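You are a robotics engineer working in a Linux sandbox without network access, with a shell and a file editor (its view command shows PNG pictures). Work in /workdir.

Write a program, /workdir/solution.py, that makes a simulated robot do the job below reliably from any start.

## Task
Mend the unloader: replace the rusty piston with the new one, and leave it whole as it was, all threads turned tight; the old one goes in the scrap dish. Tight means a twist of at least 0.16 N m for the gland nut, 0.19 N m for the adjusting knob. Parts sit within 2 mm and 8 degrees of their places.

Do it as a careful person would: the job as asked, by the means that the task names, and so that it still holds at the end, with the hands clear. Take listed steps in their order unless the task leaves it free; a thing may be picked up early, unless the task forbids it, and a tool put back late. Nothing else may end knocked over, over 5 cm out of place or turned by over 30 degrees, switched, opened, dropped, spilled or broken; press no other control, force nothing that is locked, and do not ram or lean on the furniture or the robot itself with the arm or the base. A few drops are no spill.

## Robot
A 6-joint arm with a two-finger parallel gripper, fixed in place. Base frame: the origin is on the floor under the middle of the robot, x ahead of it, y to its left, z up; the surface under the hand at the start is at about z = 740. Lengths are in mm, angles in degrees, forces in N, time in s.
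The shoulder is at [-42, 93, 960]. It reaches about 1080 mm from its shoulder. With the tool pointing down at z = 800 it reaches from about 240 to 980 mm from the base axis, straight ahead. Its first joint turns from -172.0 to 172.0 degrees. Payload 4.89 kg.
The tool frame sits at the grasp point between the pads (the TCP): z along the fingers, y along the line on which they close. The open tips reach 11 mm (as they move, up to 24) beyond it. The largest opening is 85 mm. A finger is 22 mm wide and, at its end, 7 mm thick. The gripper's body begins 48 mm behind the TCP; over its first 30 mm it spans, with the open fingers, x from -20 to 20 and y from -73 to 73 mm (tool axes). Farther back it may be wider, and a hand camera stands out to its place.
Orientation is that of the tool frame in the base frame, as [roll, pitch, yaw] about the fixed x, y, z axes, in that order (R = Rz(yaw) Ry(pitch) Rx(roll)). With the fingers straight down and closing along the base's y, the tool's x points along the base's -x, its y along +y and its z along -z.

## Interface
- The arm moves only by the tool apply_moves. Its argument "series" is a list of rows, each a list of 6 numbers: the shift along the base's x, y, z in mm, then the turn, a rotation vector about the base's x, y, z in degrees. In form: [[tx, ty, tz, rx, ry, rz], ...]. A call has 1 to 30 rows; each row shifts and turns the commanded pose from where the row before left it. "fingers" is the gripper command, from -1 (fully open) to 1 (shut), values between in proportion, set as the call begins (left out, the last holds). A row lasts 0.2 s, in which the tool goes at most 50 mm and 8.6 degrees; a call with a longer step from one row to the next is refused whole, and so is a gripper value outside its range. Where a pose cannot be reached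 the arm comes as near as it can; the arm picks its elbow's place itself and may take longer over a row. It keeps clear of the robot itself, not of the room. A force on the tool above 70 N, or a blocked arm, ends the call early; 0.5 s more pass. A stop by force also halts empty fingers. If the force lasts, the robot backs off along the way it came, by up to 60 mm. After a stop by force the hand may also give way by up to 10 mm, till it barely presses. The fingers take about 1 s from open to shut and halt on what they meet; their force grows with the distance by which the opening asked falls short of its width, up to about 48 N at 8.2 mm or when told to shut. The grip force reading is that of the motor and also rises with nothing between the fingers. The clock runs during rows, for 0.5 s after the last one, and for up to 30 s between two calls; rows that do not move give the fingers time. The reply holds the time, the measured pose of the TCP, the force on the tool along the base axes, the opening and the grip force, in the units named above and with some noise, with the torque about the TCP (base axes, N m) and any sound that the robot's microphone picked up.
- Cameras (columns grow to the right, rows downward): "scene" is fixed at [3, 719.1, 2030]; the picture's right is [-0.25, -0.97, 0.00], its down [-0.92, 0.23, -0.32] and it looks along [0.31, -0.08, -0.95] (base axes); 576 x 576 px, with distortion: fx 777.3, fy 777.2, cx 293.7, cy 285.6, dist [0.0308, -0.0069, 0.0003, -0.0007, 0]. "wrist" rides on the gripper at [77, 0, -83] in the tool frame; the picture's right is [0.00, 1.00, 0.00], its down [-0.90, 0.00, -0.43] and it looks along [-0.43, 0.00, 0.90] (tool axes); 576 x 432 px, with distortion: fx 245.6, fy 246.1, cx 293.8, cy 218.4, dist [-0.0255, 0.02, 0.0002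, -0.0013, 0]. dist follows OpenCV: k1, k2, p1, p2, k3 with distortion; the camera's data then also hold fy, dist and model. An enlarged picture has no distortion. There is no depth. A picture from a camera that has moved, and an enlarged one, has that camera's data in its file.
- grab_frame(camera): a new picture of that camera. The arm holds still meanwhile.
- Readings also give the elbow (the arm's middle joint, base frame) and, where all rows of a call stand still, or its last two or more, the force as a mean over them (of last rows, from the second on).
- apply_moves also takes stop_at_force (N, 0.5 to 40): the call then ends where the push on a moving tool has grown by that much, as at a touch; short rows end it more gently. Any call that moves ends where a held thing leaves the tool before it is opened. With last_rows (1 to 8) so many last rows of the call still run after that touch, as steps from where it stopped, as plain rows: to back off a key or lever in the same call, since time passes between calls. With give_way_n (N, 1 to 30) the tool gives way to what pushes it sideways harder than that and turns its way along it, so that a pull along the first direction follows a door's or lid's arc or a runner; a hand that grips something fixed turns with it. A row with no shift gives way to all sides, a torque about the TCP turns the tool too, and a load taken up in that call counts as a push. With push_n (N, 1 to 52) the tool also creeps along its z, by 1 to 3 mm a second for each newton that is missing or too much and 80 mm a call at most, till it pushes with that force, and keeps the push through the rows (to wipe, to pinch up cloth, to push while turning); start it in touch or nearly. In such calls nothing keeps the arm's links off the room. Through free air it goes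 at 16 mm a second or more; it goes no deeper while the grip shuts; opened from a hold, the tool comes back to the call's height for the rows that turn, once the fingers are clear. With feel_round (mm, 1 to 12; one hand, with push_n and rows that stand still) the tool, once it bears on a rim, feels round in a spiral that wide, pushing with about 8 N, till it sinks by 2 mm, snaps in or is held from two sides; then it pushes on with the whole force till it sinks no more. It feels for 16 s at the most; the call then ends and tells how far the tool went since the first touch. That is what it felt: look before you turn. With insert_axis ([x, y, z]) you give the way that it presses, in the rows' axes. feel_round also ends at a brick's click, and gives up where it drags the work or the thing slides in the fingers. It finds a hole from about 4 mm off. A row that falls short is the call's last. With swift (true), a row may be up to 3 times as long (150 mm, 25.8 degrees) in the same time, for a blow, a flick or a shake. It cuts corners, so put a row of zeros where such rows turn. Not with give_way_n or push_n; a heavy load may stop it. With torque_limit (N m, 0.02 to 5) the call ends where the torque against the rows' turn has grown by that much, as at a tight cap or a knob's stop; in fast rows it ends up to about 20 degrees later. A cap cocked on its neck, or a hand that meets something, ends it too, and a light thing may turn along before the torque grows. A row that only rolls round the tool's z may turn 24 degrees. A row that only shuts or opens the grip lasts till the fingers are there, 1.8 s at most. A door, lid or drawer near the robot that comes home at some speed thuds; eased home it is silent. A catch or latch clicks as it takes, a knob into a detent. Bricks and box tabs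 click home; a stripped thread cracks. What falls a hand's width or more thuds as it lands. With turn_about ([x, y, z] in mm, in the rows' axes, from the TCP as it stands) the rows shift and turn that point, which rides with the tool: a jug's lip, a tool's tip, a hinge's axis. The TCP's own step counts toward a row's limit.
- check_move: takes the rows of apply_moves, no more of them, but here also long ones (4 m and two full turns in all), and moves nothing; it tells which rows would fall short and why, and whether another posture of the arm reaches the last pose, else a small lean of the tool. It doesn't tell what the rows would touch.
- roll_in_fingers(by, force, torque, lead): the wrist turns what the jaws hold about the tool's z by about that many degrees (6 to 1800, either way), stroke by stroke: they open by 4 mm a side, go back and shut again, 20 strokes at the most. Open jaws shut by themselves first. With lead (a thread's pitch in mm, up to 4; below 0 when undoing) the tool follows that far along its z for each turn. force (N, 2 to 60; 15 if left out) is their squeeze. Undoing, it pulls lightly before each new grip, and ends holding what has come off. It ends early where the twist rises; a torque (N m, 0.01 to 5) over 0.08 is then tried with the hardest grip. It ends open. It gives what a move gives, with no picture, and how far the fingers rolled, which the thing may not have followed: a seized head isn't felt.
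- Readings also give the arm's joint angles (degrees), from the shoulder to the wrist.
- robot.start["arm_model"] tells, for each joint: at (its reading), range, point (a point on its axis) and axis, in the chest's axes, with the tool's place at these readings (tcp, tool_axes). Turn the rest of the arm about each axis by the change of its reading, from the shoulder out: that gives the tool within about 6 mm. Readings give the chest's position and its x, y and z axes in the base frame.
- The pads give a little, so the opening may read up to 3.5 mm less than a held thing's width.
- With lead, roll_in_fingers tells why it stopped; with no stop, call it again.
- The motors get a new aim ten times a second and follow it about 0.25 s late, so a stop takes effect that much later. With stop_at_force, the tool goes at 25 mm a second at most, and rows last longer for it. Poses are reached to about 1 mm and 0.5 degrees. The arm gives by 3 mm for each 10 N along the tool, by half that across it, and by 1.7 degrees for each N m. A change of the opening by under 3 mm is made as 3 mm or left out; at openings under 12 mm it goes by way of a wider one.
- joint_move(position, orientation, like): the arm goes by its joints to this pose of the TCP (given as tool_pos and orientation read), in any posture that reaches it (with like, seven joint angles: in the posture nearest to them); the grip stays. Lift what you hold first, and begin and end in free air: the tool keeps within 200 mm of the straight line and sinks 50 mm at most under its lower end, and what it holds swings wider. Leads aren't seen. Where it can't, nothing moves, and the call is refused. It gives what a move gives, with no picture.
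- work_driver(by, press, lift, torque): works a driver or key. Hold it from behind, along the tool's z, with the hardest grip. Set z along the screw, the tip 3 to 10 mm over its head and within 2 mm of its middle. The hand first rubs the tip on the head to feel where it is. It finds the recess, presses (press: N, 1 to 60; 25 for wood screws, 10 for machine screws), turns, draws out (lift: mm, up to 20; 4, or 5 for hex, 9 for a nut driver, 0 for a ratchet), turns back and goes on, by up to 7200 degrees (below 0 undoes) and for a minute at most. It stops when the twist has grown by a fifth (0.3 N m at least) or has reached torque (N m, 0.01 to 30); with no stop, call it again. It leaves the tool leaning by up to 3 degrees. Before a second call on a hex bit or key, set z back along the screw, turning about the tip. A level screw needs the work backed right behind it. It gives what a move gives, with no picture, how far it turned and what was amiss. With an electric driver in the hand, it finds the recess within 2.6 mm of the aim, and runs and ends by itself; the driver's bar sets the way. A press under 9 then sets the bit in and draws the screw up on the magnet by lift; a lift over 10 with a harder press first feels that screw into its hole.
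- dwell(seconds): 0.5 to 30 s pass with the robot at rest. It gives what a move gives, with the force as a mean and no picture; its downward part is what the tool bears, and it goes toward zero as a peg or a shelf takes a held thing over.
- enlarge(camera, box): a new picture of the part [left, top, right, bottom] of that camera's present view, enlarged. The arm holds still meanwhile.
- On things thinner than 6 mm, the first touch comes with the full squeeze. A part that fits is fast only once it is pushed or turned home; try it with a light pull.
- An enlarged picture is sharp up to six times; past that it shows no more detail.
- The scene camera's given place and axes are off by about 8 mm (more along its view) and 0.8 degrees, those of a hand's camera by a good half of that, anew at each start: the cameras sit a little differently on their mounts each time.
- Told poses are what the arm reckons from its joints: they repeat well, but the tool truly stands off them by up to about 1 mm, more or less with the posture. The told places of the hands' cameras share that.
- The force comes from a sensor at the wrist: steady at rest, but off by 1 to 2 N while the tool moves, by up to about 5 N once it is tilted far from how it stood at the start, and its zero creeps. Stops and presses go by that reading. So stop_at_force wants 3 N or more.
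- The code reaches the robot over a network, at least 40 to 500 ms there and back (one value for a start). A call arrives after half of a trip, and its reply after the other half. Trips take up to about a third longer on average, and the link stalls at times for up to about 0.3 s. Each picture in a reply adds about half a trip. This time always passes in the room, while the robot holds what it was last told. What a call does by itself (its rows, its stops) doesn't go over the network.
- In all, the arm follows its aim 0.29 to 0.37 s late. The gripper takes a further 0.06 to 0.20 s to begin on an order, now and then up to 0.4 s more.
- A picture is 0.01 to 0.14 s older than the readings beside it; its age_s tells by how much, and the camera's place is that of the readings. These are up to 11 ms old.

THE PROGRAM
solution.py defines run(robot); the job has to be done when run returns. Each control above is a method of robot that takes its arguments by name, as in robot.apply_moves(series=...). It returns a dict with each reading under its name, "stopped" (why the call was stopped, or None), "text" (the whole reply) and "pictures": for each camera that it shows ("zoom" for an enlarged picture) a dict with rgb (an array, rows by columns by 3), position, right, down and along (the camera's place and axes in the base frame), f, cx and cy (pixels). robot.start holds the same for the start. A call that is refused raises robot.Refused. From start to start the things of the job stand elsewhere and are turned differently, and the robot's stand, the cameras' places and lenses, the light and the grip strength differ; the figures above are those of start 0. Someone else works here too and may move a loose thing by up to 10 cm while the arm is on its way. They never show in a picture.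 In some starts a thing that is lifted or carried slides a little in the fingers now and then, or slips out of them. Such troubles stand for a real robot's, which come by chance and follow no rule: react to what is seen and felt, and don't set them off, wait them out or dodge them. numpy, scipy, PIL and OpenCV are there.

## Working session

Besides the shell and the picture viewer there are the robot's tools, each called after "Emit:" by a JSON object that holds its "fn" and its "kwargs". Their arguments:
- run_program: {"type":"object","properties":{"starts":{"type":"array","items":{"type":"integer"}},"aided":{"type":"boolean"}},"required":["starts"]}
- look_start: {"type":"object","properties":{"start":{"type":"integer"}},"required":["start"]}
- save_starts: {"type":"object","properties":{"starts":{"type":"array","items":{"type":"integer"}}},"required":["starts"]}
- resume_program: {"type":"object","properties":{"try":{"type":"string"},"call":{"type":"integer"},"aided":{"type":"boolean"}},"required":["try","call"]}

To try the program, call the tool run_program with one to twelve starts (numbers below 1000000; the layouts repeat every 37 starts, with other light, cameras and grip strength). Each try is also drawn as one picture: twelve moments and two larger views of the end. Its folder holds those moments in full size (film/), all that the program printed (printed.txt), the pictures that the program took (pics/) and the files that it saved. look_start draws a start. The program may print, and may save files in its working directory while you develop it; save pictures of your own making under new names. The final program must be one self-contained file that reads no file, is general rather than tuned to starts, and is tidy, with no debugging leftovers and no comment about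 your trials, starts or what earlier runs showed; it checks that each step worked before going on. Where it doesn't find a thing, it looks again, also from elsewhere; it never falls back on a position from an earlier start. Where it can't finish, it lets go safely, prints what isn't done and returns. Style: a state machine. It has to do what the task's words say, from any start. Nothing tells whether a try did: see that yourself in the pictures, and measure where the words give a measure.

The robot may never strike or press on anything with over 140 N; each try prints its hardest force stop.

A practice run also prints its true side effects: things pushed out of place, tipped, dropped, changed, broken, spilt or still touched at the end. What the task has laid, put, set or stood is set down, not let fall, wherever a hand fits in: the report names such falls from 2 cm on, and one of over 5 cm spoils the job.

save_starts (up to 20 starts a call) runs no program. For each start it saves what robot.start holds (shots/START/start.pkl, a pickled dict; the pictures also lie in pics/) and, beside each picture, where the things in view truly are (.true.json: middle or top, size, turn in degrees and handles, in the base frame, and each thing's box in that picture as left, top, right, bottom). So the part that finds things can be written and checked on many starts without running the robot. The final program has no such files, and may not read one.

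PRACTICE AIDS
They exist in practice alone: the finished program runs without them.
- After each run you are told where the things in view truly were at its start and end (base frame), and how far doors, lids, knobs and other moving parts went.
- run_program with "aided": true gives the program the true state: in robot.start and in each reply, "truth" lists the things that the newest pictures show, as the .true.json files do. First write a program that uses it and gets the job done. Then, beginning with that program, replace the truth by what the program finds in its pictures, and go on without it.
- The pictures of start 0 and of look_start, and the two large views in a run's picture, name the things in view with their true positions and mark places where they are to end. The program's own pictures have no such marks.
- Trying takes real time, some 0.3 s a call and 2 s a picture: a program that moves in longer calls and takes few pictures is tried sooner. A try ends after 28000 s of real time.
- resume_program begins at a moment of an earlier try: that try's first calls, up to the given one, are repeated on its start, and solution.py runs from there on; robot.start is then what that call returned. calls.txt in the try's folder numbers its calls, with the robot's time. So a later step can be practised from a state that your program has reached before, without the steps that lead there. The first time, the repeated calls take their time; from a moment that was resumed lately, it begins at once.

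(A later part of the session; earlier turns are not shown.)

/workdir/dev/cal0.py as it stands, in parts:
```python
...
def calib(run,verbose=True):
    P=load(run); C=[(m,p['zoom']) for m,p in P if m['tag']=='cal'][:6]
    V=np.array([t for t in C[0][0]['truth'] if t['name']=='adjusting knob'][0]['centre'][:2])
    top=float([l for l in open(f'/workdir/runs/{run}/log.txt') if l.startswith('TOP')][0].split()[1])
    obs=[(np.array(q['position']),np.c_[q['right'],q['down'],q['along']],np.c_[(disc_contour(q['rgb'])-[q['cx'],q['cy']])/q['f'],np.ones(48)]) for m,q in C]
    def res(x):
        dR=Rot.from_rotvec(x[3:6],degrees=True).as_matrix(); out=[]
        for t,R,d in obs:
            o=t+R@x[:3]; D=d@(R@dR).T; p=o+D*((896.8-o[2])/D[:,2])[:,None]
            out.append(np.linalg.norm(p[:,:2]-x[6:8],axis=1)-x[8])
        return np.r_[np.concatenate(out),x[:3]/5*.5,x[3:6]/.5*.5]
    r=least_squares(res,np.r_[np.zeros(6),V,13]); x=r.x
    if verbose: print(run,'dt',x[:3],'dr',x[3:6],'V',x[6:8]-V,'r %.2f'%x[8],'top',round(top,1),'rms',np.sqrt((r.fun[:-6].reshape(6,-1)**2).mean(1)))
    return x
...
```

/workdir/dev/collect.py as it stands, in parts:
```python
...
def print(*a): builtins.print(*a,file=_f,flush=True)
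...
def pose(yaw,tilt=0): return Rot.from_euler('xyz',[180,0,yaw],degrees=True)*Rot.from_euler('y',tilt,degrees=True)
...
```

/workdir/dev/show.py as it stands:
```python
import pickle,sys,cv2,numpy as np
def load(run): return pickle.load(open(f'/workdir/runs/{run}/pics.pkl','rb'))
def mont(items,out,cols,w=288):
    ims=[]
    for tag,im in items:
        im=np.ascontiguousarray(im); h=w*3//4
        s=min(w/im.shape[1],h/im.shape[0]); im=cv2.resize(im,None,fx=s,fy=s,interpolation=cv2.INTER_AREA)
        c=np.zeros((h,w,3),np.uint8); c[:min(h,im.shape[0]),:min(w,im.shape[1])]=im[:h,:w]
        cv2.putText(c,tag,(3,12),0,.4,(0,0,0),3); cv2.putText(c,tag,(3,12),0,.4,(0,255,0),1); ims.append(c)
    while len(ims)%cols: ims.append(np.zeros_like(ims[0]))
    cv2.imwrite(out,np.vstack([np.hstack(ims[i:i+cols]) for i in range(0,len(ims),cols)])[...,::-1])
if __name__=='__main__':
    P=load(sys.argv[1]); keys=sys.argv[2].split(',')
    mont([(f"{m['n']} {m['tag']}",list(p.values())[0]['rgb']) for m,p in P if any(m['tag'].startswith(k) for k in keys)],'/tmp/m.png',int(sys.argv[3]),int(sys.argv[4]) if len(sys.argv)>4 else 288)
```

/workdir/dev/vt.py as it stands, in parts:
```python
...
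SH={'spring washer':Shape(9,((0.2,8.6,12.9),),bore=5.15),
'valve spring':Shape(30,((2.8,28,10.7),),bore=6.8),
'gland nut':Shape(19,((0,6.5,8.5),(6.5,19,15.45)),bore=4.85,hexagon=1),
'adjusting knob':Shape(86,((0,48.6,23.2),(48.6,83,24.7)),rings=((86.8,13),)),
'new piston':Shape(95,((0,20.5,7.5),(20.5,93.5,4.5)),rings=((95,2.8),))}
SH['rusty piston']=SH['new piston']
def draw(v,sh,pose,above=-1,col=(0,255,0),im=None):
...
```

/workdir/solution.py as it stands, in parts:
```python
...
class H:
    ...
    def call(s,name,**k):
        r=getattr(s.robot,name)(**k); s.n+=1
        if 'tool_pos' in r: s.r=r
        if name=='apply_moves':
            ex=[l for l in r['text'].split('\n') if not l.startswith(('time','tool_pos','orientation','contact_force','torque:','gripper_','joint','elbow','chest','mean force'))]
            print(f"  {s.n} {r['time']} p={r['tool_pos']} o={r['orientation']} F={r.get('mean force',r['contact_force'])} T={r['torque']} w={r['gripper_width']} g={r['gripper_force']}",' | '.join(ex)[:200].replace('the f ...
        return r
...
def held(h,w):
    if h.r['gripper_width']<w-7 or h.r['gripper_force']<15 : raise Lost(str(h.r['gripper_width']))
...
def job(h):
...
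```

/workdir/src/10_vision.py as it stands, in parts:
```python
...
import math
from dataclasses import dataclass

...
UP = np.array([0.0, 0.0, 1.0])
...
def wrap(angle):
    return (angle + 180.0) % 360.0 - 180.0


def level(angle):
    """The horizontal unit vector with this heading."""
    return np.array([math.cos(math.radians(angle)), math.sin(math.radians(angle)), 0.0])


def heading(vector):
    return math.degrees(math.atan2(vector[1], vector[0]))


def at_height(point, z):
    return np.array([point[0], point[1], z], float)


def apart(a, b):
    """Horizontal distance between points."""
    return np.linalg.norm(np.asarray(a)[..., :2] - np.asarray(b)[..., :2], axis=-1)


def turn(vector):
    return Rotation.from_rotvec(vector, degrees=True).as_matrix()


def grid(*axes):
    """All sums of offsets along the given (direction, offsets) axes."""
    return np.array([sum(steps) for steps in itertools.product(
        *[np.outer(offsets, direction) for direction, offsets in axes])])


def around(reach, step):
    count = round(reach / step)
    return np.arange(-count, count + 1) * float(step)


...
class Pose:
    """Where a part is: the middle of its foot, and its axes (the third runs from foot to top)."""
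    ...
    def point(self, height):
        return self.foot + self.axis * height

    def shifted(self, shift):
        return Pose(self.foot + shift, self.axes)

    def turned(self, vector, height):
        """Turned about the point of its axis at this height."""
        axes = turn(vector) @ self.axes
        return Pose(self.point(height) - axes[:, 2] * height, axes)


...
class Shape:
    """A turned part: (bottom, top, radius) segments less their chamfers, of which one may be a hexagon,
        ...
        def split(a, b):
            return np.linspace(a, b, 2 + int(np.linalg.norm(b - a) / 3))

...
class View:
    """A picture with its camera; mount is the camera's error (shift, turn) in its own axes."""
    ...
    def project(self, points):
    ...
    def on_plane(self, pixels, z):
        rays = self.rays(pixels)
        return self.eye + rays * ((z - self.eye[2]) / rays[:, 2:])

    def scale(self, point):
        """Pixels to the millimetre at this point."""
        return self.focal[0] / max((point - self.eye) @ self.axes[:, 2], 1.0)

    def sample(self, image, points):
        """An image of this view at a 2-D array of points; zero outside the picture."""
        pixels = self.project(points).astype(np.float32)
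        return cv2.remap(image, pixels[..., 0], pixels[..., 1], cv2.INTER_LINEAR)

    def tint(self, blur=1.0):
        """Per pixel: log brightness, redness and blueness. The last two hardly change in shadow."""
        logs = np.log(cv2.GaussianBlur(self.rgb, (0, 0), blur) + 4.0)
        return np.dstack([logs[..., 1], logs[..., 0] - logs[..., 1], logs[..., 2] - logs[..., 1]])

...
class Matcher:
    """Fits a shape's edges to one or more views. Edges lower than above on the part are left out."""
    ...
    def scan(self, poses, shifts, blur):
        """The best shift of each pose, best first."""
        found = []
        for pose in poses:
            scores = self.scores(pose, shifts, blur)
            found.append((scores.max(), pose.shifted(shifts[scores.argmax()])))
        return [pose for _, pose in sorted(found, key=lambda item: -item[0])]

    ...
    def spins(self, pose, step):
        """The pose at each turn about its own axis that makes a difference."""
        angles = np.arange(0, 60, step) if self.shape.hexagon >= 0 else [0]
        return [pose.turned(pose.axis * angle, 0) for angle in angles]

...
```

```bash
cd /workdir && cat > src/15_parts.py <<'E'


# ---------------------------------------------------------------------------------- the valve's parts

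BODY_TOP = 82.0
STEM_TOP = 150.0
KNOB_TOP = 156.0
PITCH = 1.5
DISC_RADIUS = 13.0      # the red disc on the knob
DISC_PROUD = 0.8        # how far it shows above the knob's top
HOLDER_FLOOR = 3.0      # the new piston stands head down in a holder
HOLDER_TOP = 22.0
DISH_HALF = (70.0, 45.0)
DISH_FLOOR = 4.0
DISH_RIM = 25.0


@dataclass(eq=False)
class Part:
    name: str
    shape: Shape
    match: float            # least edge score that counts as seeing it
    width: float            # between the pads
    grip: float             # height on the part that the pads aim at
    bite: float             # how far the fingertips pass that height
    seat: float             # height of its foot in the whole valve
    rim: float              # height at which its foot is caught if it misses
    play: float = 1.8       # how far off the axis it still goes on
    thread: float = 0.0     # length of its thread
    twist: float = 0.0      # torque that it is tightened to, N m
    reversible: bool = False
    colour: object = None   # test of its (redness, blueness) against the bench's
    pose: Pose = None       # None while it is in the hand or lost

    def middle(self, pose):
        return pose.point(self.shape.height / 2)

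    def ways(self, pose):
        """The poses that are the same thing as this one."""
        flipped = pose.turned(pose.axes[:, 0] * 180, self.shape.height / 2)
        return [pose, flipped] if self.reversible else [pose]

    def hull(self, pose):
        """Points round each segment of the part: segments x points x 3."""
        ring = np.array([level(angle) for angle in range(0, 360, 20)])
        ends = [np.vstack([ring * radius + UP * low, ring * radius + UP * high])
                for low, high, radius in self.shape.segments]
        return pose.foot + np.array(ends) @ pose.axes.T

    def span(self, pose):
        """Its lowest and highest z."""
        z = np.append(self.hull(pose)[..., 2], [pose.foot[2], pose.point(self.shape.height)[2]])
        return z.min(), z.max()


def make_parts():
    """The parts over the piston in the order in which they come off, the rusty piston and the new one."""
    def washer(name, seat):
        return Part(name, Shape(9, ((0.2, 8.8, 12.9),), bore=5.1), 0.24, width=26, grip=4.5, bite=3,
                    seat=seat, rim=STEM_TOP, reversible=True)

    def piston(name, colour):
        return Part(name, Shape(95, ((0, 20.5, 7.5), (20.5, 93.8, 4.5)), rings=((95, 2.9),)), 0.18, width=9,
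                    grip=77, bite=12, seat=55, rim=BODY_TOP, colour=colour)

    knob = Part("adjusting knob", Shape(86, ((0.5, 50, 23.2), (50, 83.4, 24.8)), rings=((86 + DISC_PROUD, DISC_RADIUS),)),
                0.15, width=50, grip=68, bite=25, seat=70, rim=BODY_TOP, play=1.0, thread=6.0, twist=0.28)
    spring = Part("valve spring", Shape(30, ((3, 27.7, 10.75),), bore=6.75), 0.13, width=22, grip=15, bite=11,
                  seat=105, rim=STEM_TOP, reversible=True, colour=lambda red, blue: blue > 0.4)
    nut = Part("gland nut", Shape(19, ((0, 6.5, 8.5), (6.5, 19, 15.5)), bore=4.85, hexagon=1), 0.22, width=27,
               grip=12, bite=5, seat=77, rim=STEM_TOP, thread=4.5, twist=0.24)
    return ([knob, washer("top washer", 135), spring, washer("lower washer", 96), nut],
            piston("rusty piston", lambda red, blue: red > 0.14), piston("new piston", lambda red, blue: red < 0.14))
E
cat > src/20_arm.py <<'E'


# ---------------------------------------------------------------------------------- the arm

TILTS = (-35.0, 55.0)   # tilts at which camera and hand stay off the bench
WRIST_BACK = 242.0      # from the TCP back to the wrist


class Setback(Exception):
    """A step went wrong in a way that calls for another try."""


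class Failure(Exception):
    """The job cannot go on."""


def attitude(yaw, tilt=0.0):
    """Tool axes: fingers down, camera towards the heading yaw; a tilt swings the fingers that way."""
    return turn(UP * yaw) @ turn([180.0, 0.0, 0.0]) @ turn([0.0, tilt, 0.0])


def fingertip(opening):
    """How far the fingertips reach beyond the TCP."""
    return float(np.interp(opening, (0, 26, 50, 70, 85), (23.8, 23.6, 21.3, 16.6, 10.5)))


def finger_depth(opening, tilt):
    """How far the lowest corner of the fingers is under the TCP."""
    return fingertip(opening) * math.cos(math.radians(tilt)) + 11 * abs(math.sin(math.radians(tilt)))


def hand_balls(opening):
    """The fingers and the rest of the hand as (x, y, z, radius) balls in the tool frame."""
    tip, half = fingertip(opening), opening / 2
    side = [(x, half + 3.5, tip - back, 3.5) for x in (-7.5, 0, 7.5) for back in (3.5, 11, 19)]
    side += [(x, half + 9, tip - 28, 9) for x in (-4, 4)] + [(0, half + 15, tip - 45, 14)]
    rest = [(0, half / 2 + 37, -36, 17), (0, 55, -56, 19), (0, 22, -70, 24)]
    body = [(0, 0, z, 42) for z in (-95, -130, -170)] + [(77, 0, -90, 30), (50, 0, -105, 25), (0, 0, -WRIST_BACK, 62)]

    def both(balls):
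        return [(x, sign * y, z, radius) for x, y, z, radius in balls for sign in (-1, 1)]
    return np.array(both(side)), np.array(both(rest) + body)


class Arm:
    """Turns goals into rows. It keeps the commanded pose, from which the rows count."""

    def __init__(self, robot):
        self.robot, self.reading = robot, robot.start
        start = robot.start
        chest_axes = np.array(start["chest axes"]).T
        self.shoulder = np.array(start["chest position"]) + chest_axes @ start["arm_model"]["point"][0]
        self.aim, self.aim_axes = self.position, self.axes
        self.yaw, self.tilt = self.near_home(self.aim, heading(self.axes[:, 0])), 0.0
        self.load = None        # width of what is being carried
        self.mount = np.zeros(6)
        self.lens = start["pictures"]["wrist"]
        told = View(self.lens)
        self.camera = (self.axes.T @ (told.eye - self.position), self.axes.T @ told.axes)

    @property
    def position(self):
        return np.array(self.reading["tool_pos"], float)

    @property
    def axes(self):
        return Rotation.from_euler("xyz", self.reading["orientation"], degrees=True).as_matrix()

    @property
    def opening(self):
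        return self.reading["gripper_width"]

    @property
    def push(self):
        """The upward force on the tool."""
        return self.reading.get("mean force", self.reading["contact_force"])[2]

    def home(self, point):
        """The yaw that has the camera towards the robot, and the last joint in the middle of its range."""
        return heading(point - self.shoulder) + 180.0

    def near_home(self, point, yaw):
        return self.home(point) + wrap(yaw - self.home(point))

    def stretch(self, point, axes):
        """By how much this pose is beyond easy reach."""
        wrist = point - axes[:, 2] * WRIST_BACK
        distance = np.linalg.norm(wrist - self.shoulder)
        return max(0.0, distance - 880.0, 260.0 - apart(wrist, self.shoulder))

    def rows(self, path):
        """Rows through these (x, y, z, yaw, tilt) waypoints."""
        poses = [(self.aim, self.aim_axes)] + [(point[:3], attitude(*point[3:])) for point in path]
        return [[*map(float, p - p0), *map(float, Rotation.from_matrix(r @ r0.T).as_rotvec(degrees=True))]
                for (p0, r0), (p, r) in zip(poses, poses[1:])]

    def follow(self, path, **options):
        """Runs through the waypoints. Returns False if the arm was stopped on the way."""
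        for first in range(0, len(path), 30):
            chunk, start = np.array(path[first:first + 30]), self.aim
            self.reading = self.robot.apply_moves(series=self.rows(chunk), **options)
            stopped = self.reading["stopped"]
            if not stopped:
                self.aim, (self.yaw, self.tilt) = chunk[-1, :3], chunk[-1, 3:]
                self.aim_axes = attitude(self.yaw, self.tilt)
            elif "stop_at_force" in options and "measured" not in stopped:
                way = (chunk[-1, :3] - start) / max(np.linalg.norm(chunk[-1, :3] - start), 1e-6)
                self.aim = start + way * ((self.position - start) @ way)
                self.aim_axes = attitude(self.yaw, self.tilt)
            else:
                self.aim, self.aim_axes = self.position, self.axes
                middle = (self.yaw + chunk[-1, 3]) / 2
                self.yaw = middle + wrap(heading(self.axes[:, 1]) + 90 - middle)
                self.tilt = math.degrees(math.atan2(self.axes[:, 2] @ level(self.yaw), -self.axes[2, 2]))
            if self.load and self.opening < self.load - 5:
                self.load = None
                raise Setback("it slipped out of the fingers")
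            if stopped:
                return False
        return True

    def move(self, to=None, yaw=None, tilt=None, step=30.0, spin=8.0, rest=1, **options):
        """A straight move in rows of at most step mm and spin degrees, and rest rows at its end."""
        start = np.array([*self.aim, self.yaw, self.tilt])
        end = np.array([*(self.aim if to is None else to), self.yaw if yaw is None else yaw,
                        self.tilt if tilt is None else tilt])
        count = math.ceil(max(1, np.linalg.norm((end - start)[:3]) / step, np.linalg.norm((end - start)[3:]) / spin))
        return self.follow([*np.linspace(start, end, count + 1)[1:], *[end] * rest], **options)

    def rise(self, by, **options):
        return self.move(self.aim + UP * by, **options)

    def roll(self, yaw, by=0.0, spin=20.0, **options):
        """Turns the upright tool about its own axis, rising by so much meanwhile."""
        self.move(tilt=0.0, rest=0) if abs(self.tilt) > 1.5 else None
        return self.move(self.aim + UP * by, yaw, 0.0, spin=spin, **options)

    def fingers(self, opening):
        self.move(fingers=float(np.clip(1 - opening / 42.5, -1, 1)))

    def route(self, to, yaw, tilt, height):
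        """Corners of the way to a pose: up to the height, round the robot's base, and down."""
        start = at_height(self.aim, max(self.aim[2], height))
        end = at_height(to, max(to[2], height))
        homes, radii = (self.home(start), self.home(end)), (apart(start, self.shoulder), apart(end, self.shoulder))
        corners = [[*start, self.yaw, self.tilt]]
        for home, radius, *rest in np.linspace([homes[0], radii[0], start[2], self.yaw, self.tilt],
                                               [homes[1], radii[1], end[2], yaw, tilt], 9)[1:]:
            corners.append([*(self.shoulder - level(home) * radius)[:2], *rest])
        return np.array(corners + [[*to, yaw, tilt]])

    def can_reach(self, to, yaw, tilt, height):
        return not self.robot.check_move(series=self.rows(self.route(to, yaw, tilt, height)))["would fall short"]

    def travel(self, to, yaw, tilt, height):
        """Goes to a pose through free air, crossing at this height or more."""
        corners, here = self.route(to, yaw, tilt, height), np.array([*self.aim, self.yaw, self.tilt])
        path = []
        for leg in ([here, corners[0]], corners[:-1], corners[-2:]):
            change = np.diff(leg, axis=0)
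            rows = len(change) * max(np.linalg.norm(change[:, :3], axis=1).max() / 35,
                                     np.linalg.norm(change[:, 3:], axis=1).max() / 7.5)
            at = np.linspace(0, len(change), math.ceil(rows - 0.01) + 1)[1:]
            path += list(np.column_stack([np.interp(at, range(len(leg)), column) for column in np.transpose(leg)]))
        if not self.follow(path + [corners[-1]]):
            raise Setback("the arm was stopped on its way")
        if np.linalg.norm(self.position - to) > 4:
            raise Setback("the arm fell short")
        self.aim = self.aim + 0.3 * (self.position - self.aim)
        drift = Rotation.from_matrix(self.axes @ self.aim_axes.T).as_rotvec(degrees=True)
        self.aim_axes = turn(0.3 * drift) @ self.aim_axes

    def touch(self, z, force=3.0, slow=5.0, beyond=6.0):
        """Sinks towards a contact expected at this z of the TCP. Returns True once something is felt."""
        if self.aim[2] > z + slow + 1:
            if not self.move(at_height(self.aim, z + slow), step=4.0, rest=0, stop_at_force=force + 2):
                return True
        return not self.move(at_height(self.aim, min(z, self.aim[2]) - beyond), step=1.2, rest=0, stop_at_force=force)

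    def frame(self):
        return View(self.robot.grab_frame(camera="wrist")["pictures"]["wrist"], self.mount)

    def zoom_picture(self, point, half):
        """An enlarged wrist picture that covers half mm each way round this point."""
        right, down, along = (self.axes @ self.camera[1]).T
        view = View({**self.lens, "position": self.position + self.axes @ self.camera[0],
                     "right": right, "down": down, "along": along}, self.mount)
        size = np.array(view.rgb.shape[1::-1], float)
        box = size * np.clip(2 * half * view.scale(point) / size[1], 1 / 6, 1)
        corner = np.clip(view.project(point) - box / 2, 0, size - box)
        return self.robot.enlarge(camera="wrist", box=[int(v) for v in (*corner, *(corner + box))])["pictures"]["zoom"]

    def zoom(self, point, half):
        return View(self.zoom_picture(point, half), self.mount)
E
cat > src/30_scene.py <<'E'


# ---------------------------------------------------------------------------------- the knob's disc

def red_discs(view):
    """The red discs with a dark ring round them, each as its rim in pixels."""
    rgb = cv2.GaussianBlur(view.rgb, (0, 0), 0.7)
    redness = (rgb[..., 0] - rgb[..., 1:].max(axis=2)) / (rgb[..., 0] + 20)
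    angles = np.linspace(0, 2 * math.pi, 48, endpoint=False)
    rims = []
    for contour in cv2.findContours((redness > 0.38).astype(np.uint8), cv2.RETR_EXTERNAL, cv2.CHAIN_APPROX_NONE)[0]:
        if cv2.contourArea(contour) < 30 or len(contour) < 12:
            continue
        centre, (a, b), angle = cv2.fitEllipse(contour)
        if min(a, b) < 0.5 * max(a, b) or abs(cv2.contourArea(contour) / (math.pi * a * b / 4) - 1) > 0.12:
            continue
        spokes = np.column_stack([(a + 1) * np.cos(angles), (b + 1) * np.sin(angles)]) @ turn(UP * angle)[:2, :2].T / 2
        steps = np.linspace(0.6, 1.4, 81)
        pixels = (centre + spokes[:, None] * steps[:, None]).astype(np.float32)
        seen = cv2.remap(rgb, pixels[..., 0], pixels[..., 1], cv2.INTER_LINEAR)
        red = seen[..., 0] - seen[..., 1]
        inner, outer = red[:, :20].mean(axis=1, keepdims=True), red[:, -10:].mean(axis=1, keepdims=True)
        ring = seen[:, -5:, 0].mean(axis=1) / seen[:, :20, 0].mean(axis=1)
        if np.percentile(ring, 75) < 0.7:
            reach = steps[0] + 0.01 * (np.clip((red - outer) / np.maximum(inner - outer, 1), 0, 1) > 0.5).sum(axis=1)
            rims.append(centre + spokes * (reach[:, None] - 0.005))
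    return rims


def disc_place(view, rim):
    """Where a level disc of the knob's size would be if it made this rim, and how unround it would be."""
    points = view.on_plane(rim, view.eye[2] - 100.0)
    centre = points.mean(axis=0)
    radii = apart(points, centre)
    return view.eye + (centre - view.eye) * DISC_RADIUS / radii.mean(), radii.std() / radii.mean()


def calibrate(pictures, rims, disc):
    """The wrist camera's mount error, the disc's place at the given height, and the misfit in mm."""
    def misfit(x):
        errors = [apart(View(picture, x[:6]).on_plane(rim, disc[2]), x[6:]) - DISC_RADIUS
                  for picture, rim in zip(pictures, rims)]
        return np.concatenate(errors + [x[:3] / 10, x[3:6]])

    result = least_squares(misfit, [0.0] * 6 + list(disc[:2]), loss="soft_l1", f_scale=0.5, diff_step=1e-6)
    return result.x[:6], at_height(result.x[6:], disc[2]), np.abs(result.fun[:-6]).mean()


# ---------------------------------------------------------------------------------- the bench

def kernel(inner, outer):
    """Rewards a filled inner mask and a void in the rest of the outer one."""
    band = outer & ~inner
    return (inner / inner.sum() - band / band.sum()).astype(np.float32)


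class Bench:
    """A map of the bench top round the valve, made from the survey's views."""

    CELL = 2.0
    REACH = 440.0

    def __init__(self, valve, views):
        self.z = valve[2]
        x, y = np.meshgrid(around(self.REACH, self.CELL), around(self.REACH, self.CELL))
        self.cells = valve + np.dstack([x, y, np.zeros_like(x)])
        self.colour = np.zeros(3)
        near = (np.hypot(x, y) > 80) & (np.hypot(x, y) < 170)
        tints = np.vstack([self.chart(view)[near] for view in views])
        tints = tints[tints[:, 0] > 3.5]
        self.colour = np.median(tints, axis=0)
        for _ in range(3):
            self.colour = np.median(tints[np.linalg.norm((tints - self.colour)[:, 1:], axis=1) < 0.1], axis=0)
        self.before = [self.chart(view, 8) for view in views]
        bare = np.any([self.bare(self.chart(view)) for view in views], axis=0).astype(np.uint8)
        self.free = cv2.morphologyEx(cv2.medianBlur(bare, 5), cv2.MORPH_OPEN, np.ones((7, 7), np.uint8))

    def chart(self, view, height=0.0):
        """A view's tint against the bench's, cell by cell at this height."""
        return view.sample(view.tint(), self.cells + UP * height) - self.colour.astype(np.float32)

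    @staticmethod
    def visible(chart):
        """Neither outside the picture nor behind the black hand."""
        return cv2.erode((chart[..., 0] > -1.15).astype(np.uint8), np.ones((3, 3), np.uint8)) > 0

    @staticmethod
    def bare(tint):
        return (np.linalg.norm(tint[..., 1:], axis=-1) < 0.13) & (tint[..., 0] > -1.25)

    def mean(self, charts, values):
        """The mean of one value per chart, over the charts that show each cell."""
        seen = np.array([self.visible(chart) for chart in charts])
        return ((seen * np.array(values)).sum(axis=0) / np.maximum(seen.sum(axis=0), 1)).astype(np.float32)

    def room(self):
        """Each cell's distance from all that is not bare bench."""
        return cv2.distanceTransform(np.pad(self.free, 1), cv2.DIST_L2, 5)[1:-1, 1:-1] * self.CELL

    def block(self, point, radius):
        self.free[apart(self.cells, point) < radius] = 0

    def clutter(self):
        """Points along the edges of all that is not bare bench."""
        edge = (self.free == 0) & (cv2.dilate(self.free, np.ones((9, 9), np.uint8)) > 0)
        return self.cells[::4, ::4][edge[::4, ::4]]

    def offsets(self, reach):
        return np.meshgrid(around(reach, self.CELL), around(reach, self.CELL))

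    def peaks(self, image, least, spacing, count):
        """The places of the highest peaks of a map."""
        image, found = image.copy(), []
        while len(found) < count and image.max() > least:
            found.append(self.cells[np.unravel_index(image.argmax(), image.shape)])
            image[apart(self.cells, found[-1]) < spacing] = 0
        return found

    def find_dish(self, views):
        """The middle and heading of the yellow scrap dish, or None."""
        charts = [self.chart(view, 0.75 * DISH_RIM) for view in views]
        yellow = self.mean(charts, [np.where(chart[..., 2] < -0.3, 0.5, -0.5) for chart in charts])
        x, y = self.offsets(DISH_HALF[0] + 34)
        best = (0.55, None)
        for angle in range(0, 180, 3):
            c, s, _ = level(angle)
            beyond = np.maximum(abs(x * c + y * s) - DISH_HALF[0], abs(y * c - x * s) - DISH_HALF[1])
            fit = cv2.filter2D(yellow, -1, kernel(beyond < 1, beyond < 15), borderType=cv2.BORDER_CONSTANT)
            if fit.max() > best[0]:
                best = (fit.max(), (self.cells[np.unravel_index(fit.argmax(), fit.shape)], angle))
        return best[1]

    def grey_blocks(self, views):
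        """Places that look like the new piston's holder."""
        charts = [self.chart(view, 0.7 * HOLDER_TOP) for view in views]
        grey = self.mean(charts, [(chart[..., 2] > 0.13) & (chart[..., 2] < 0.5) for chart in charts])
        radius = np.hypot(*self.offsets(50))
        return self.peaks(cv2.filter2D(grey, -1, kernel(radius < 20, (radius < 20) | (abs(radius - 42) < 8))),
                          0.1, 40, 6)

    def changes(self, views, known, radius):
        """Places of about this radius that changed since the survey, whose poses these views repeat.
        The known things, each given by points round it, are left out."""
        values, window = [], np.ones((3, 3), np.uint8)
        for view, before in zip(views, self.before):
            now = self.chart(view, 8)
            now -= np.median((now - before)[self.bare(before) & self.visible(before)], axis=0)
            change = np.maximum(0, np.maximum(now - cv2.dilate(before, window), cv2.erode(before, window) - now))
            value = (np.clip((np.linalg.norm(change[..., 1:], axis=2) - 0.03) / 0.12, 0, 1)
                     + 0.4 * np.clip(change[..., 0] - 0.15, 0, 1))
            hidden = np.zeros(view.rgb.shape[:2], np.uint8)
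            for points in known:
                cv2.fillConvexPoly(hidden, cv2.convexHull(view.project(points).astype(np.int32)), 1)
            hidden = view.sample(cv2.dilate(hidden, np.ones((7, 7), np.uint8)), self.cells + UP * 8)
            values.append(value * (hidden == 0))
        change = cv2.GaussianBlur(self.mean(self.before, values), (0, 0), 0.7 * radius / self.CELL)
        return self.peaks(change, 0.015, 25 + radius, 6)
E
cat > /tmp/t6.py <<'E'
import glob,json
for f in sorted(glob.glob('/workdir/src/[123]*.py')): exec(open(f).read())
import sys,time; sys.path.insert(0,'/workdir/dev')
from show import *
np.set_printoptions(precision=2,suppress=True,linewidth=170)
for n in range(20):
    s=pickle.load(open(f'/workdir/shots/{n}/start.pkl','rb')); T=json.load(open(glob.glob(f'/workdir/shots/{n}/pics/*scene*.true.json')[0])); T=T if isinstance(T,list) else T.get('things',T)
    k=at_height([t for t in T if t['name']=='adjusting knob'][0]['centre'],896.8); v=View(s['pictures']['scene'])
    print(n,[f"{np.round(v.on_plane(r.mean(0),896)[0,:2]-k[:2])} dz {disc_place(v,r)[0][2]-k[2]:.0f} u {disc_place(v,r)[1]:.2f}" for r in red_discs(v)])
RUNS=['013_start4']+[f'014_start{s}' for s in (1,2,3,5,7,9,10,13)]
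CAL=pickle.load(open('/tmp/cal.pkl','rb')); it=[]
for run in RUNS:
    P=load(run); V=np.r_[CAL[run][6:8],740]
    C=[p['zoom'] for m,p in P if m['tag']=='cal'][:6]; rims=[red_discs(View(c)) for c in C]
    mt,d,e=calibrate(C,[r[0] for r in rims],V+[3,-3,156.8])
    vs=[View(p['wrist'],mt) for m,p in P if m['tag'].startswith('survey')]; m=[m for m,p in P if m['tag']=='dish0'][0]
    v0=View([p['wrist'] for m_,p in P if m_['tag']=='survey0'][0])
    B=Bench(V,vs); t0=time.time(); D=B.find_dish(vs); td=[t for t in m['truth'] if t['name']=='scrap'][0]; tn=[t for t in m['truth'] if t['name']=='new piston'][0]
    print(run[4:],[len(r) for r in rims],mt-CAL[run][:6],d[:2]-V[:2],'%.2f'%e,'wide',[(np.round(disc_place(v0,r)[0]-V-[0,0,156]),round(disc_place(v0,r)[1],2)) for r in red_discs(v0)],'dish',D[0][:2]-td['top'][:2],wrap(2*(D[1]-td['yaw']))/2,'%.1fs'%(time.time()-t0),'holder',[int(apart(g,tn['centre'])) for g in B.grey_blocks(vs)])
    im=vs[0].sample(vs[0].rgb,B.cells).astype(np.uint8); im[B.free==0]//=2; im[...,2][B.free==0]+=100; it.append((run,im))
mont(it,'/tmp/m.png',3,480)
E
python3 /tmp/t6.py
```

```text
0 ['[-5. -5.] dz 27 u 0.01', '[ 142. -166.] dz -538 u 0.07']
1 ['[7. 4.] dz 3 u 0.01', '[ 111. -180.] dz -520 u 0.03']
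2 ['[14.  6.] dz 29 u 0.01', '[136.  23.] dz -448 u 0.06']
3 ['[5. 3.] dz 16 u 0.00', '[-150.  -59.] dz -501 u 0.04']
4 ['[ 6. -6.] dz 54 u 0.01', '[-115. -164.] dz -554 u 0.04']
5 ['[327. 113.] dz 279 u 0.02', '[ 2. -8.] dz 34 u 0.01', '[-106.  -79.] dz -388 u 0.04']
6 ['[ 8. -9.] dz 17 u 0.01', '[-166. -192.] dz -421 u 0.03']
7 ['[-120.  338.] dz 453 u 0.02', '[-1. -3.] dz 46 u 0.01', '[  94. -131.] dz -537 u 0.02']
8 ['[319. 141.] dz 307 u 0.04', '[2. 5.] dz 12 u 0.01', '[ -5. -66.] dz -440 u 0.03']
9 ['[8. 3.] dz 20 u 0.01', '[158.  37.] dz -255 u 0.19']
10 ['[ -7. -21.] dz 46 u 0.01', '[-187. -111.] dz -397 u 0.01']
11 ['[ 5. 11.] dz 50 u 0.01', '[ 133. -164.] dz -591 u 0.03']
12 ['[10. -7.] dz 43 u 0.01', '[ -86. -140.] dz -437 u 0.02']
13 ['[ 55. -79.] dz -118 u 0.22']
14 ['[1. 7.] dz 64 u 0.01']
15 ['[2. 1.] dz 31 u 0.01', '[ -77. -110.] dz -387 u 0.08']
16 ['[-16.   1.] dz 38 u 0.01', '[ 76. -21.] dz -531 u 0.07']
17 ['[3. 2.] dz 8 u 0.00', '[-76. -90.] dz -502 u 0.03']
18 ['[-0. -9.] dz 13 u 0.01', '[136. -62.] dz -479 u 0.05']
19 ['[ 1. -4.] dz 4 u 0.01', '[125. -80.] dz -440 u 0.02']
start4 [1, 1, 1, 1, 1, 1] [ 0.    0.41  0.42  0.14 -0.01 -0.  ] [0.01 0.01] 0.08 wide [(array([-17.,   9.,  13.]), np.float64(0.02)), (array([-403.,   54., -157.]), np.float64(0.08))] dish [-2.23 -1.55] -1.0 0.4s holder [1, 180, 580, 182, 574, 114]
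start1 [1, 1, 1, 1, 1, 1] [ 0.28 -0.07 -0.   -0.03 -0.1  -0.05] [-0.03  0.05] 0.08 wide [(array([ -4., -14.,  12.]), np.float64(0.01)), (array([ 208., -189., -164.]), np.float64(0.09)), (array([ -50., -422., -192.]), np.float64(0.2))] dish [ 1.5  -0.39] 1.0 0.3s holder [5, 605, 580, 185, 112, 181]
start2 [1, 1, 1, 1, 1, 1] [ 0.05 -0.35 -0.4  -0.11 -0.01  0.05] [0.01 0.  ] 0.07 wide [(array([ -8., -10.,   9.]), np.float64(0.02)), (array([ 206.,   21., -166.]), np.float64(0.22)), (array([ -62., -403., -175.]), np.float64(0.04))] dish [1.28 0.04] -1.0 0.4s holder [1, 580, 115, 201, 575, 591]
start3 [1, 1, 1, 1, 1, 1] [0.   0.35 0.4  0.11 0.   0.02] [0.01 0.  ] 0.07 wide [(array([-4.,  9.,  4.]), np.float64(0.02)), (array([-141., -172., -195.]), np.float64(0.1))] dish [-3.1  -2.06] 2.0 0.4s holder [5, 184, 579, 112, 605, 181]
start5 [1, 1, 1, 1, 1, 1] [-0.08 -0.03 -0.25 -0.    0.03  0.02] [-0. -0.] 0.12 wide [(array([-9.,  8., 10.]), np.float64(0.02))] dish [-1.2  -1.23] 1.0 0.3s holder [3, 571, 185, 580, 605, 581]
start7 [1, 1, 1, 1, 1, 1] [-0.01 -0.74 -1.06 -0.25  0.01  0.  ] [-0.01 -0.  ] 0.07 wide [(array([ -4., -10.,   3.]), np.float64(0.01)), (array([ 217., -133., -206.]), np.float64(0.13))] dish [1.   0.17] 3.0 0.3s holder [0, 587, 573, 115, 334, 192]
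start9 [1, 1, 1, 1, 1, 1] [ 0.02 -0.02  0.06 -0.01 -0.01  0.  ] [-0. -0.] 0.10 wide [(array([231.,   2., -89.]), np.float64(0.21)), (array([-4., -1.,  8.]), np.float64(0.02))] dish [0.78 0.64] -3.0 0.3s holder [4, 187, 117, 583, 595, 583]
start10 [1, 1, 1, 1, 1, 1] [ 0.01  0.68  0.88  0.23  0.   -0.01] [0.01 0.01] 0.08 wide [(array([-18.,  16.,  25.]), np.float64(0.02)), (array([-180., -168., -133.]), np.float64(0.11)), (array([-404.,   61., -156.]), np.float64(0.08))] dish [ 0.64 -0.98] 1.0 0.3s holder [2, 581, 181, 600, 113, 182]
start13 [1, 1, 1, 1, 1, 1] [ 0.02  0.17  0.12  0.05 -0.01  0.  ] [0.01 0.01] 0.06 wide [(array([-4.,  4.,  4.]), np.float64(0.02))] dish [ 0.8  -0.17] 0.0 0.4s holder [2, 186, 580, 608, 575, 113]
```

View /tmp/m.png

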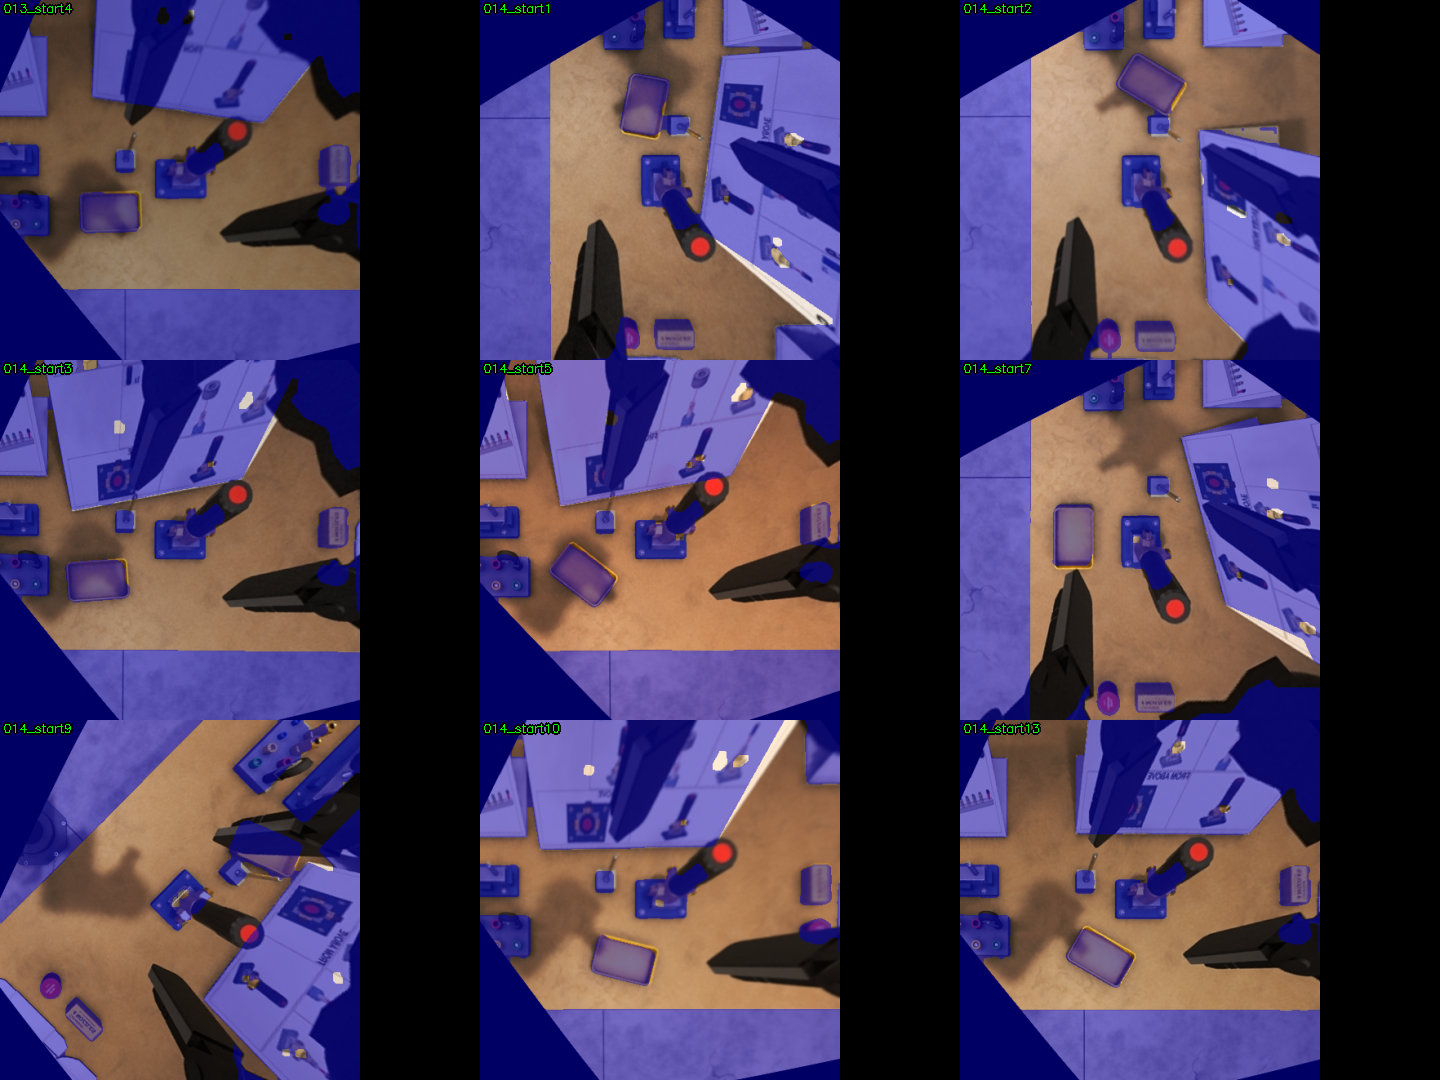

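```bash
cd /workdir && python3 - <<'E'
import pickle,cv2,json,glob,numpy as np
ims=[]
for n in (13,14,9):
    s=pickle.load(open(f'shots/{n}/start.pkl','rb')); T=json.load(open(glob.glob(f'shots/{n}/pics/*scene*.true.json')[0])); T=T if isinstance(T,list) else T.get('things',T)
    b=[t for t in T if t['name']=='adjusting knob'][0]['box']; x,y=(b[0]+b[2])//2,(b[1]+b[3])//2
    ims.append(cv2.resize(s['pictures']['scene']['rgb'][y-50:y+50,x-50:x+50],None,fx=3,fy=3))
cv2.imwrite('/tmp/m.png',np.hstack(ims)[...,::-1])
E
```

```text
(no output)
```

View /tmp/m.png

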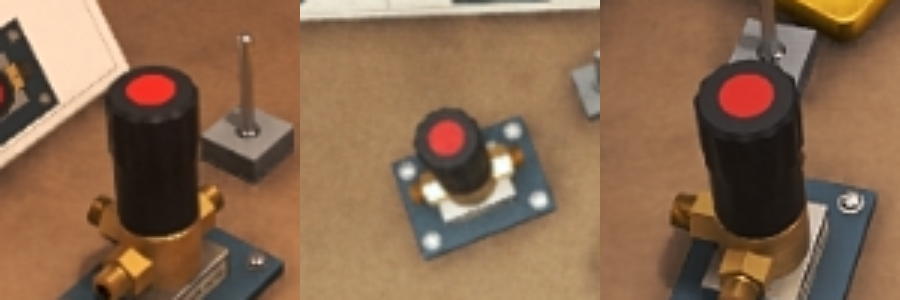

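```bash
cd /workdir && sed -i 's/cv2.RETR_EXTERNAL/cv2.RETR_LIST/' src/30_scene.py && python3 /tmp/t6.py | sed -n '14p' && cat > src/40_job.py <<'E'


# ---------------------------------------------------------------------------------- seeing the parts

BENCH_GUESS = 740.0     # the bench top, roughly; a touch on the knob gives it exactly
LOOKOUT = 360.0         # height of the TCP over the bench while the room is still unknown
CROSSING = 196.0        # height of the TCP at which the empty hand clears the whole valve
FLAT = np.eye(3)[:2]


def square(reach, step, heights=(0.0,)):
    return grid((FLAT[0], around(reach, step)), (FLAT[1], around(reach, step)), (UP, heights))


class Site:
    """The valve, the bench and the parts as far as they are known, and the looks that keep them so."""

    def __init__(self, arm):
        self.arm = arm
        self.stack, self.rusty, self.new = make_parts()
        self.parts = self.stack + [self.rusty, self.new]
        self.valve = None       # where the valve's axis meets the bench
        self.bench = None
        self.dish = None        # (middle, heading)
        self.holder = None
        self.at_survey = []     # hulls of the parts as they stood in the survey's views

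    def level_z(self, height):
        return self.valve[2] + height

    def on_axis(self, height):
        return self.valve + UP * height

    def on_valve(self, pose):
        return apart(pose.foot, self.valve) < 6 and pose.lean < 12

    def in_dish(self, point):
        middle, angle = self.dish
        return all(abs((point - middle) @ level(angle + 90 * i)) < DISH_HALF[i] for i in (0, 1))

    def placed(self, but):
        return [part for part in self.parts if part is not but and part.pose is not None]

    def obstacles(self, part):
        """The known things other than this part, as upright (x, y, radius, top) posts."""
        posts = [(*self.valve[:2], radius, self.level_z(top)) for radius, top in ((27, BODY_TOP), (56, 58), (64, 9))]
        if self.holder is not None:
            posts.append((*self.holder[:2], 28, self.level_z(HOLDER_TOP)))
        if self.dish:
            middle, angle = self.dish
            for i, side, along in itertools.product((0, 1), (-1, 1), np.linspace(-1, 1, 15)):
                point = (middle + level(angle + 90 * i) * side * (DISH_HALF[i] - 2)
                         + level(angle + 90 * (1 - i)) * along * (DISH_HALF[1 - i] - 2))
                posts.append((*point[:2], 3, self.level_z(DISH_RIM)))
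        for other in self.placed(part):
            for low, high, radius in other.shape.segments:
                for height in np.linspace(low, high, 2 + int((high - low) / 10)):
                    point = other.pose.point(height)
                    posts.append((*point[:2], radius, point[2] + radius * math.sin(math.radians(other.pose.lean))))
        return np.array(posts)

    def clutter(self, near):
        """The things nearby that are only known not to be bench, as posts."""
        points = self.bench.clutter()
        points = points[(apart(points, near) < 330) & (apart(points, self.valve) > 85)]
        if self.holder is not None:
            points = points[apart(points, self.holder) > 45]
        points = points[[not self.in_dish(self.dish[0] + (point - self.dish[0]) * 0.8) for point in points]]
        return np.column_stack([points[:, :2], np.full((len(points), 2), (4.0, self.level_z(90)))])

    def clearance(self, point, axes, opening, posts):
        """The least gap between the hand at this pose and the posts, or the bench."""
        fingers, rest = hand_balls(opening)
        balls = np.vstack([fingers, rest])
        centres = point + balls[:, :3] @ axes.T
        gap = (centres[:, 2] - balls[:, 3])[len(fingers):].min() - self.valve[2]
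        if len(posts):
            beside = apart(centres[:, None], posts) - posts[:, 2]
            over = centres[:, 2:] - posts[:, 3]
            outside = np.hypot(np.maximum(beside, 0), np.maximum(over, 0))
            gap = min(gap, (outside + np.minimum(np.maximum(beside, over), 0) - balls[:, 3:]).min())
        return gap

    def survey_views(self):
        """Four views from high up that between them show the bench all round the valve."""
        arm, views = self.arm, []
        home = arm.home(self.valve)
        arm.fingers(85)
        for inward, sideways, height, swing in ((80, 130, 310, 75), (200, 0, 310, 0), (80, -130, 310, -75), (30, 0, 260, 0)):
            point = self.on_axis(height) + level(home) * inward + level(home + 90) * sideways
            arm.travel(point, home + swing, 0.0, self.level_z(310))
            views.append(arm.frame())
        return views

    def is_part(self, part, fit, views):
        """Whether a fitted (score, pose) is good enough, has the part's colour and is no other known part."""
        score, pose = fit
        middle = part.middle(pose)
        if score < part.match or any(other.shape.height == part.shape.height and other is not self.rusty
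                                     and np.linalg.norm(other.middle(other.pose) - middle) < 7
                                     for other in self.placed(part)):
            return False
        if part.colour is None:
            return True
        line = np.array([[pose.point(part.shape.height * share) for share in np.linspace(0.35, 0.95, 20)]])
        tints = np.vstack([view.sample(view.tint(2.0), line)[0] for view in views]) - self.bench.colour
        return part.colour(*np.median(tints, axis=0)[1:])

    def matcher(self, part, pose, views):
        """A matcher that leaves out a piston's head where the valve or the holder hides it."""
        sunk = self.on_valve(pose) or (pose.lean < 12 and (self.holder is None or apart(pose.foot, self.holder) < 6))
        return Matcher(views, part.shape, 28.0 if sunk and part in (self.rusty, self.new) else -1.0)

    def confirm(self, part, pose, reach=8.0):
        """Looks for the part close to this pose. Returns its pose, or None."""
        views = [self.arm.zoom(part.middle(pose), part.shape.size + reach + 2)]
        matcher = self.matcher(part, pose, views)
        if self.on_valve(pose):
            fit = matcher.fit([pose], square(1.8, 0.6), FLAT, [])
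        else:
            fit = matcher.fit([pose], square(reach, 0.7), FLAT, [UP] if 12 < pose.lean < 168 else [])
        return fit[1] if self.is_part(part, fit, views) else None

    def height_on_valve(self, part, lowest, highest):
        """Looks for the part on the valve's axis with its foot between these heights. Returns its pose, or None."""
        pose = Pose.upright(self.on_axis(lowest))
        views = [self.arm.zoom(part.middle(pose) + UP * (highest - lowest) / 2, part.shape.size + (highest - lowest) / 3 + 8)]
        sideways = self.arm.axes[:, 1]
        shifts = grid((UP, np.arange(0, highest - lowest + 0.1, 0.5)), (sideways, around(1.2, 0.6)))
        fit = self.matcher(part, pose, views).fit([pose], shifts, [UP, sideways], [])
        return fit[1] if self.is_part(part, fit, views) else None

    def over_valve(self):
        self.arm.travel(self.on_axis(CROSSING), self.arm.home(self.valve), 0.0, self.level_z(CROSSING))

    def close_views(self, part, place):
        """Enlarged views of a place on the bench from two sides, or none if the arm cannot get near."""
        arm, views = self.arm, []
        home = arm.home(place)
        for inward in (0, 50, 100, 150):
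            point = at_height(place, self.level_z(CROSSING + 10)) + level(home) * inward
            if arm.stretch(point, attitude(home)) < 35 and arm.can_reach(point, home, 0.0, point[2]):
                arm.fingers(85)
                for swing in (-55, 55):
                    arm.travel(point, home + swing, 0.0, point[2])
                    views.append(arm.zoom(place + UP * part.shape.size / 2, 1.3 * part.shape.size + 26))
                break
        return views

    def resting_poses(self, part, place):
        """The ways the part can stand or lie on the bench with its middle at this place, in groups."""
        shape = part.shape
        standing = Pose.upright(at_height(place, self.valve[2]))
        groups = [[standing]]
        if not part.reversible and shape.radius > 10:
            groups.append([standing.turned([180, 0, 0], shape.height / 2)])
        radius = (shape.segments[0][2] + shape.segments[-1][2]) / 2 if shape.hexagon < 0 else 13.5
        centred = standing.shifted(UP * (radius - shape.height / 2))
        angles = np.arange(0, 180 if part.reversible else 360, 360 / round(1.1 * shape.size + 12))
        return groups + [[centred.turned(level(angle) * 90, shape.height / 2) for angle in angles]]

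    def fit_resting(self, part, place, views):
        """The best (score, pose) of the part at rest near a place: on the bench, the valve's plate or the dish."""
        blur = 0.9 + part.shape.size / 45
        shifts = square(14 + 0.5 * part.shape.size, 1.3 * blur, (0.0, 4.0, 8.0))
        fits = []
        for poses in self.resting_poses(part, place):
            matcher = self.matcher(part, poses[0], views)
            coarse = matcher.scan([spun for pose in poses for spun in matcher.spins(pose, 20)], shifts, blur)[:4]
            fits.append(matcher.fit(coarse, square(2.4, 0.8, around(2, 1)), np.eye(3), [] if len(poses) == 1 else np.eye(3),
                                    blur=0.8, keep=2))
        return max(fits, key=lambda fit: fit[0])

    def fit_leaning(self, part, place, views):
        """The best (score, pose) of the part near a place at any slant, as when it leans on something."""
        shape, matcher = part.shape, Matcher(views, part.shape)
        step = 900 / (shape.size + 25)
        centred = Pose.upright(at_height(place, self.valve[2] - shape.height / 2))
        poses = [centred.turned(level(angle) * lean, shape.height / 2)
                 for lean in np.arange(step / 2, 95 if part.reversible else 180, step)
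                 for angle in np.arange(0, 360, step / math.sin(math.radians(lean)))]
        top = BODY_TOP + 25 if apart(place, self.valve) < 60 else shape.size + 22
        coarse = matcher.scan(poses, square(21, 3, np.arange(5.0, top, 3.5)), 2.0)[:8]
        return matcher.fit(coarse, square(3, 1, around(3, 1)), np.eye(3), np.eye(3), blur=1.0)

    def examine(self, part, places):
        """Takes a close look at these places in turn. Returns the part's pose, or None."""
        looks = []
        for place in places:
            views = self.close_views(part, place)
            if views:
                looks.append((place, views))
                fit = self.fit_resting(part, place, views)
                if self.is_part(part, fit, views):
                    return fit[1]
        for place, views in looks[:3]:
            fit = self.fit_leaning(part, place, views)
            if self.is_part(part, fit, views):
                return fit[1]
        return None

    def search(self, part):
        """Looks for a lost part: first on the valve, then wherever the bench has changed."""
        self.arm.fingers(85)
        self.over_valve()
        pose = self.height_on_valve(part, part.seat - 2, min(part.rim, part.seat + 25) + 2)
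        if pose is not None:
            return pose
        views = self.survey_views()
        self.dish = self.bench.find_dish(views) or self.dish
        known = self.at_survey + [hull for other in self.placed(part) for hull in other.hull(other.pose)]
        return self.examine(part, self.bench.changes(views, known, part.shape.size / 2 + 2) + [self.valve])

    def held_pose(self, part, believed):
        """The pose of the part in the fingers. A slide shows exactly; any other change only if it is plain."""
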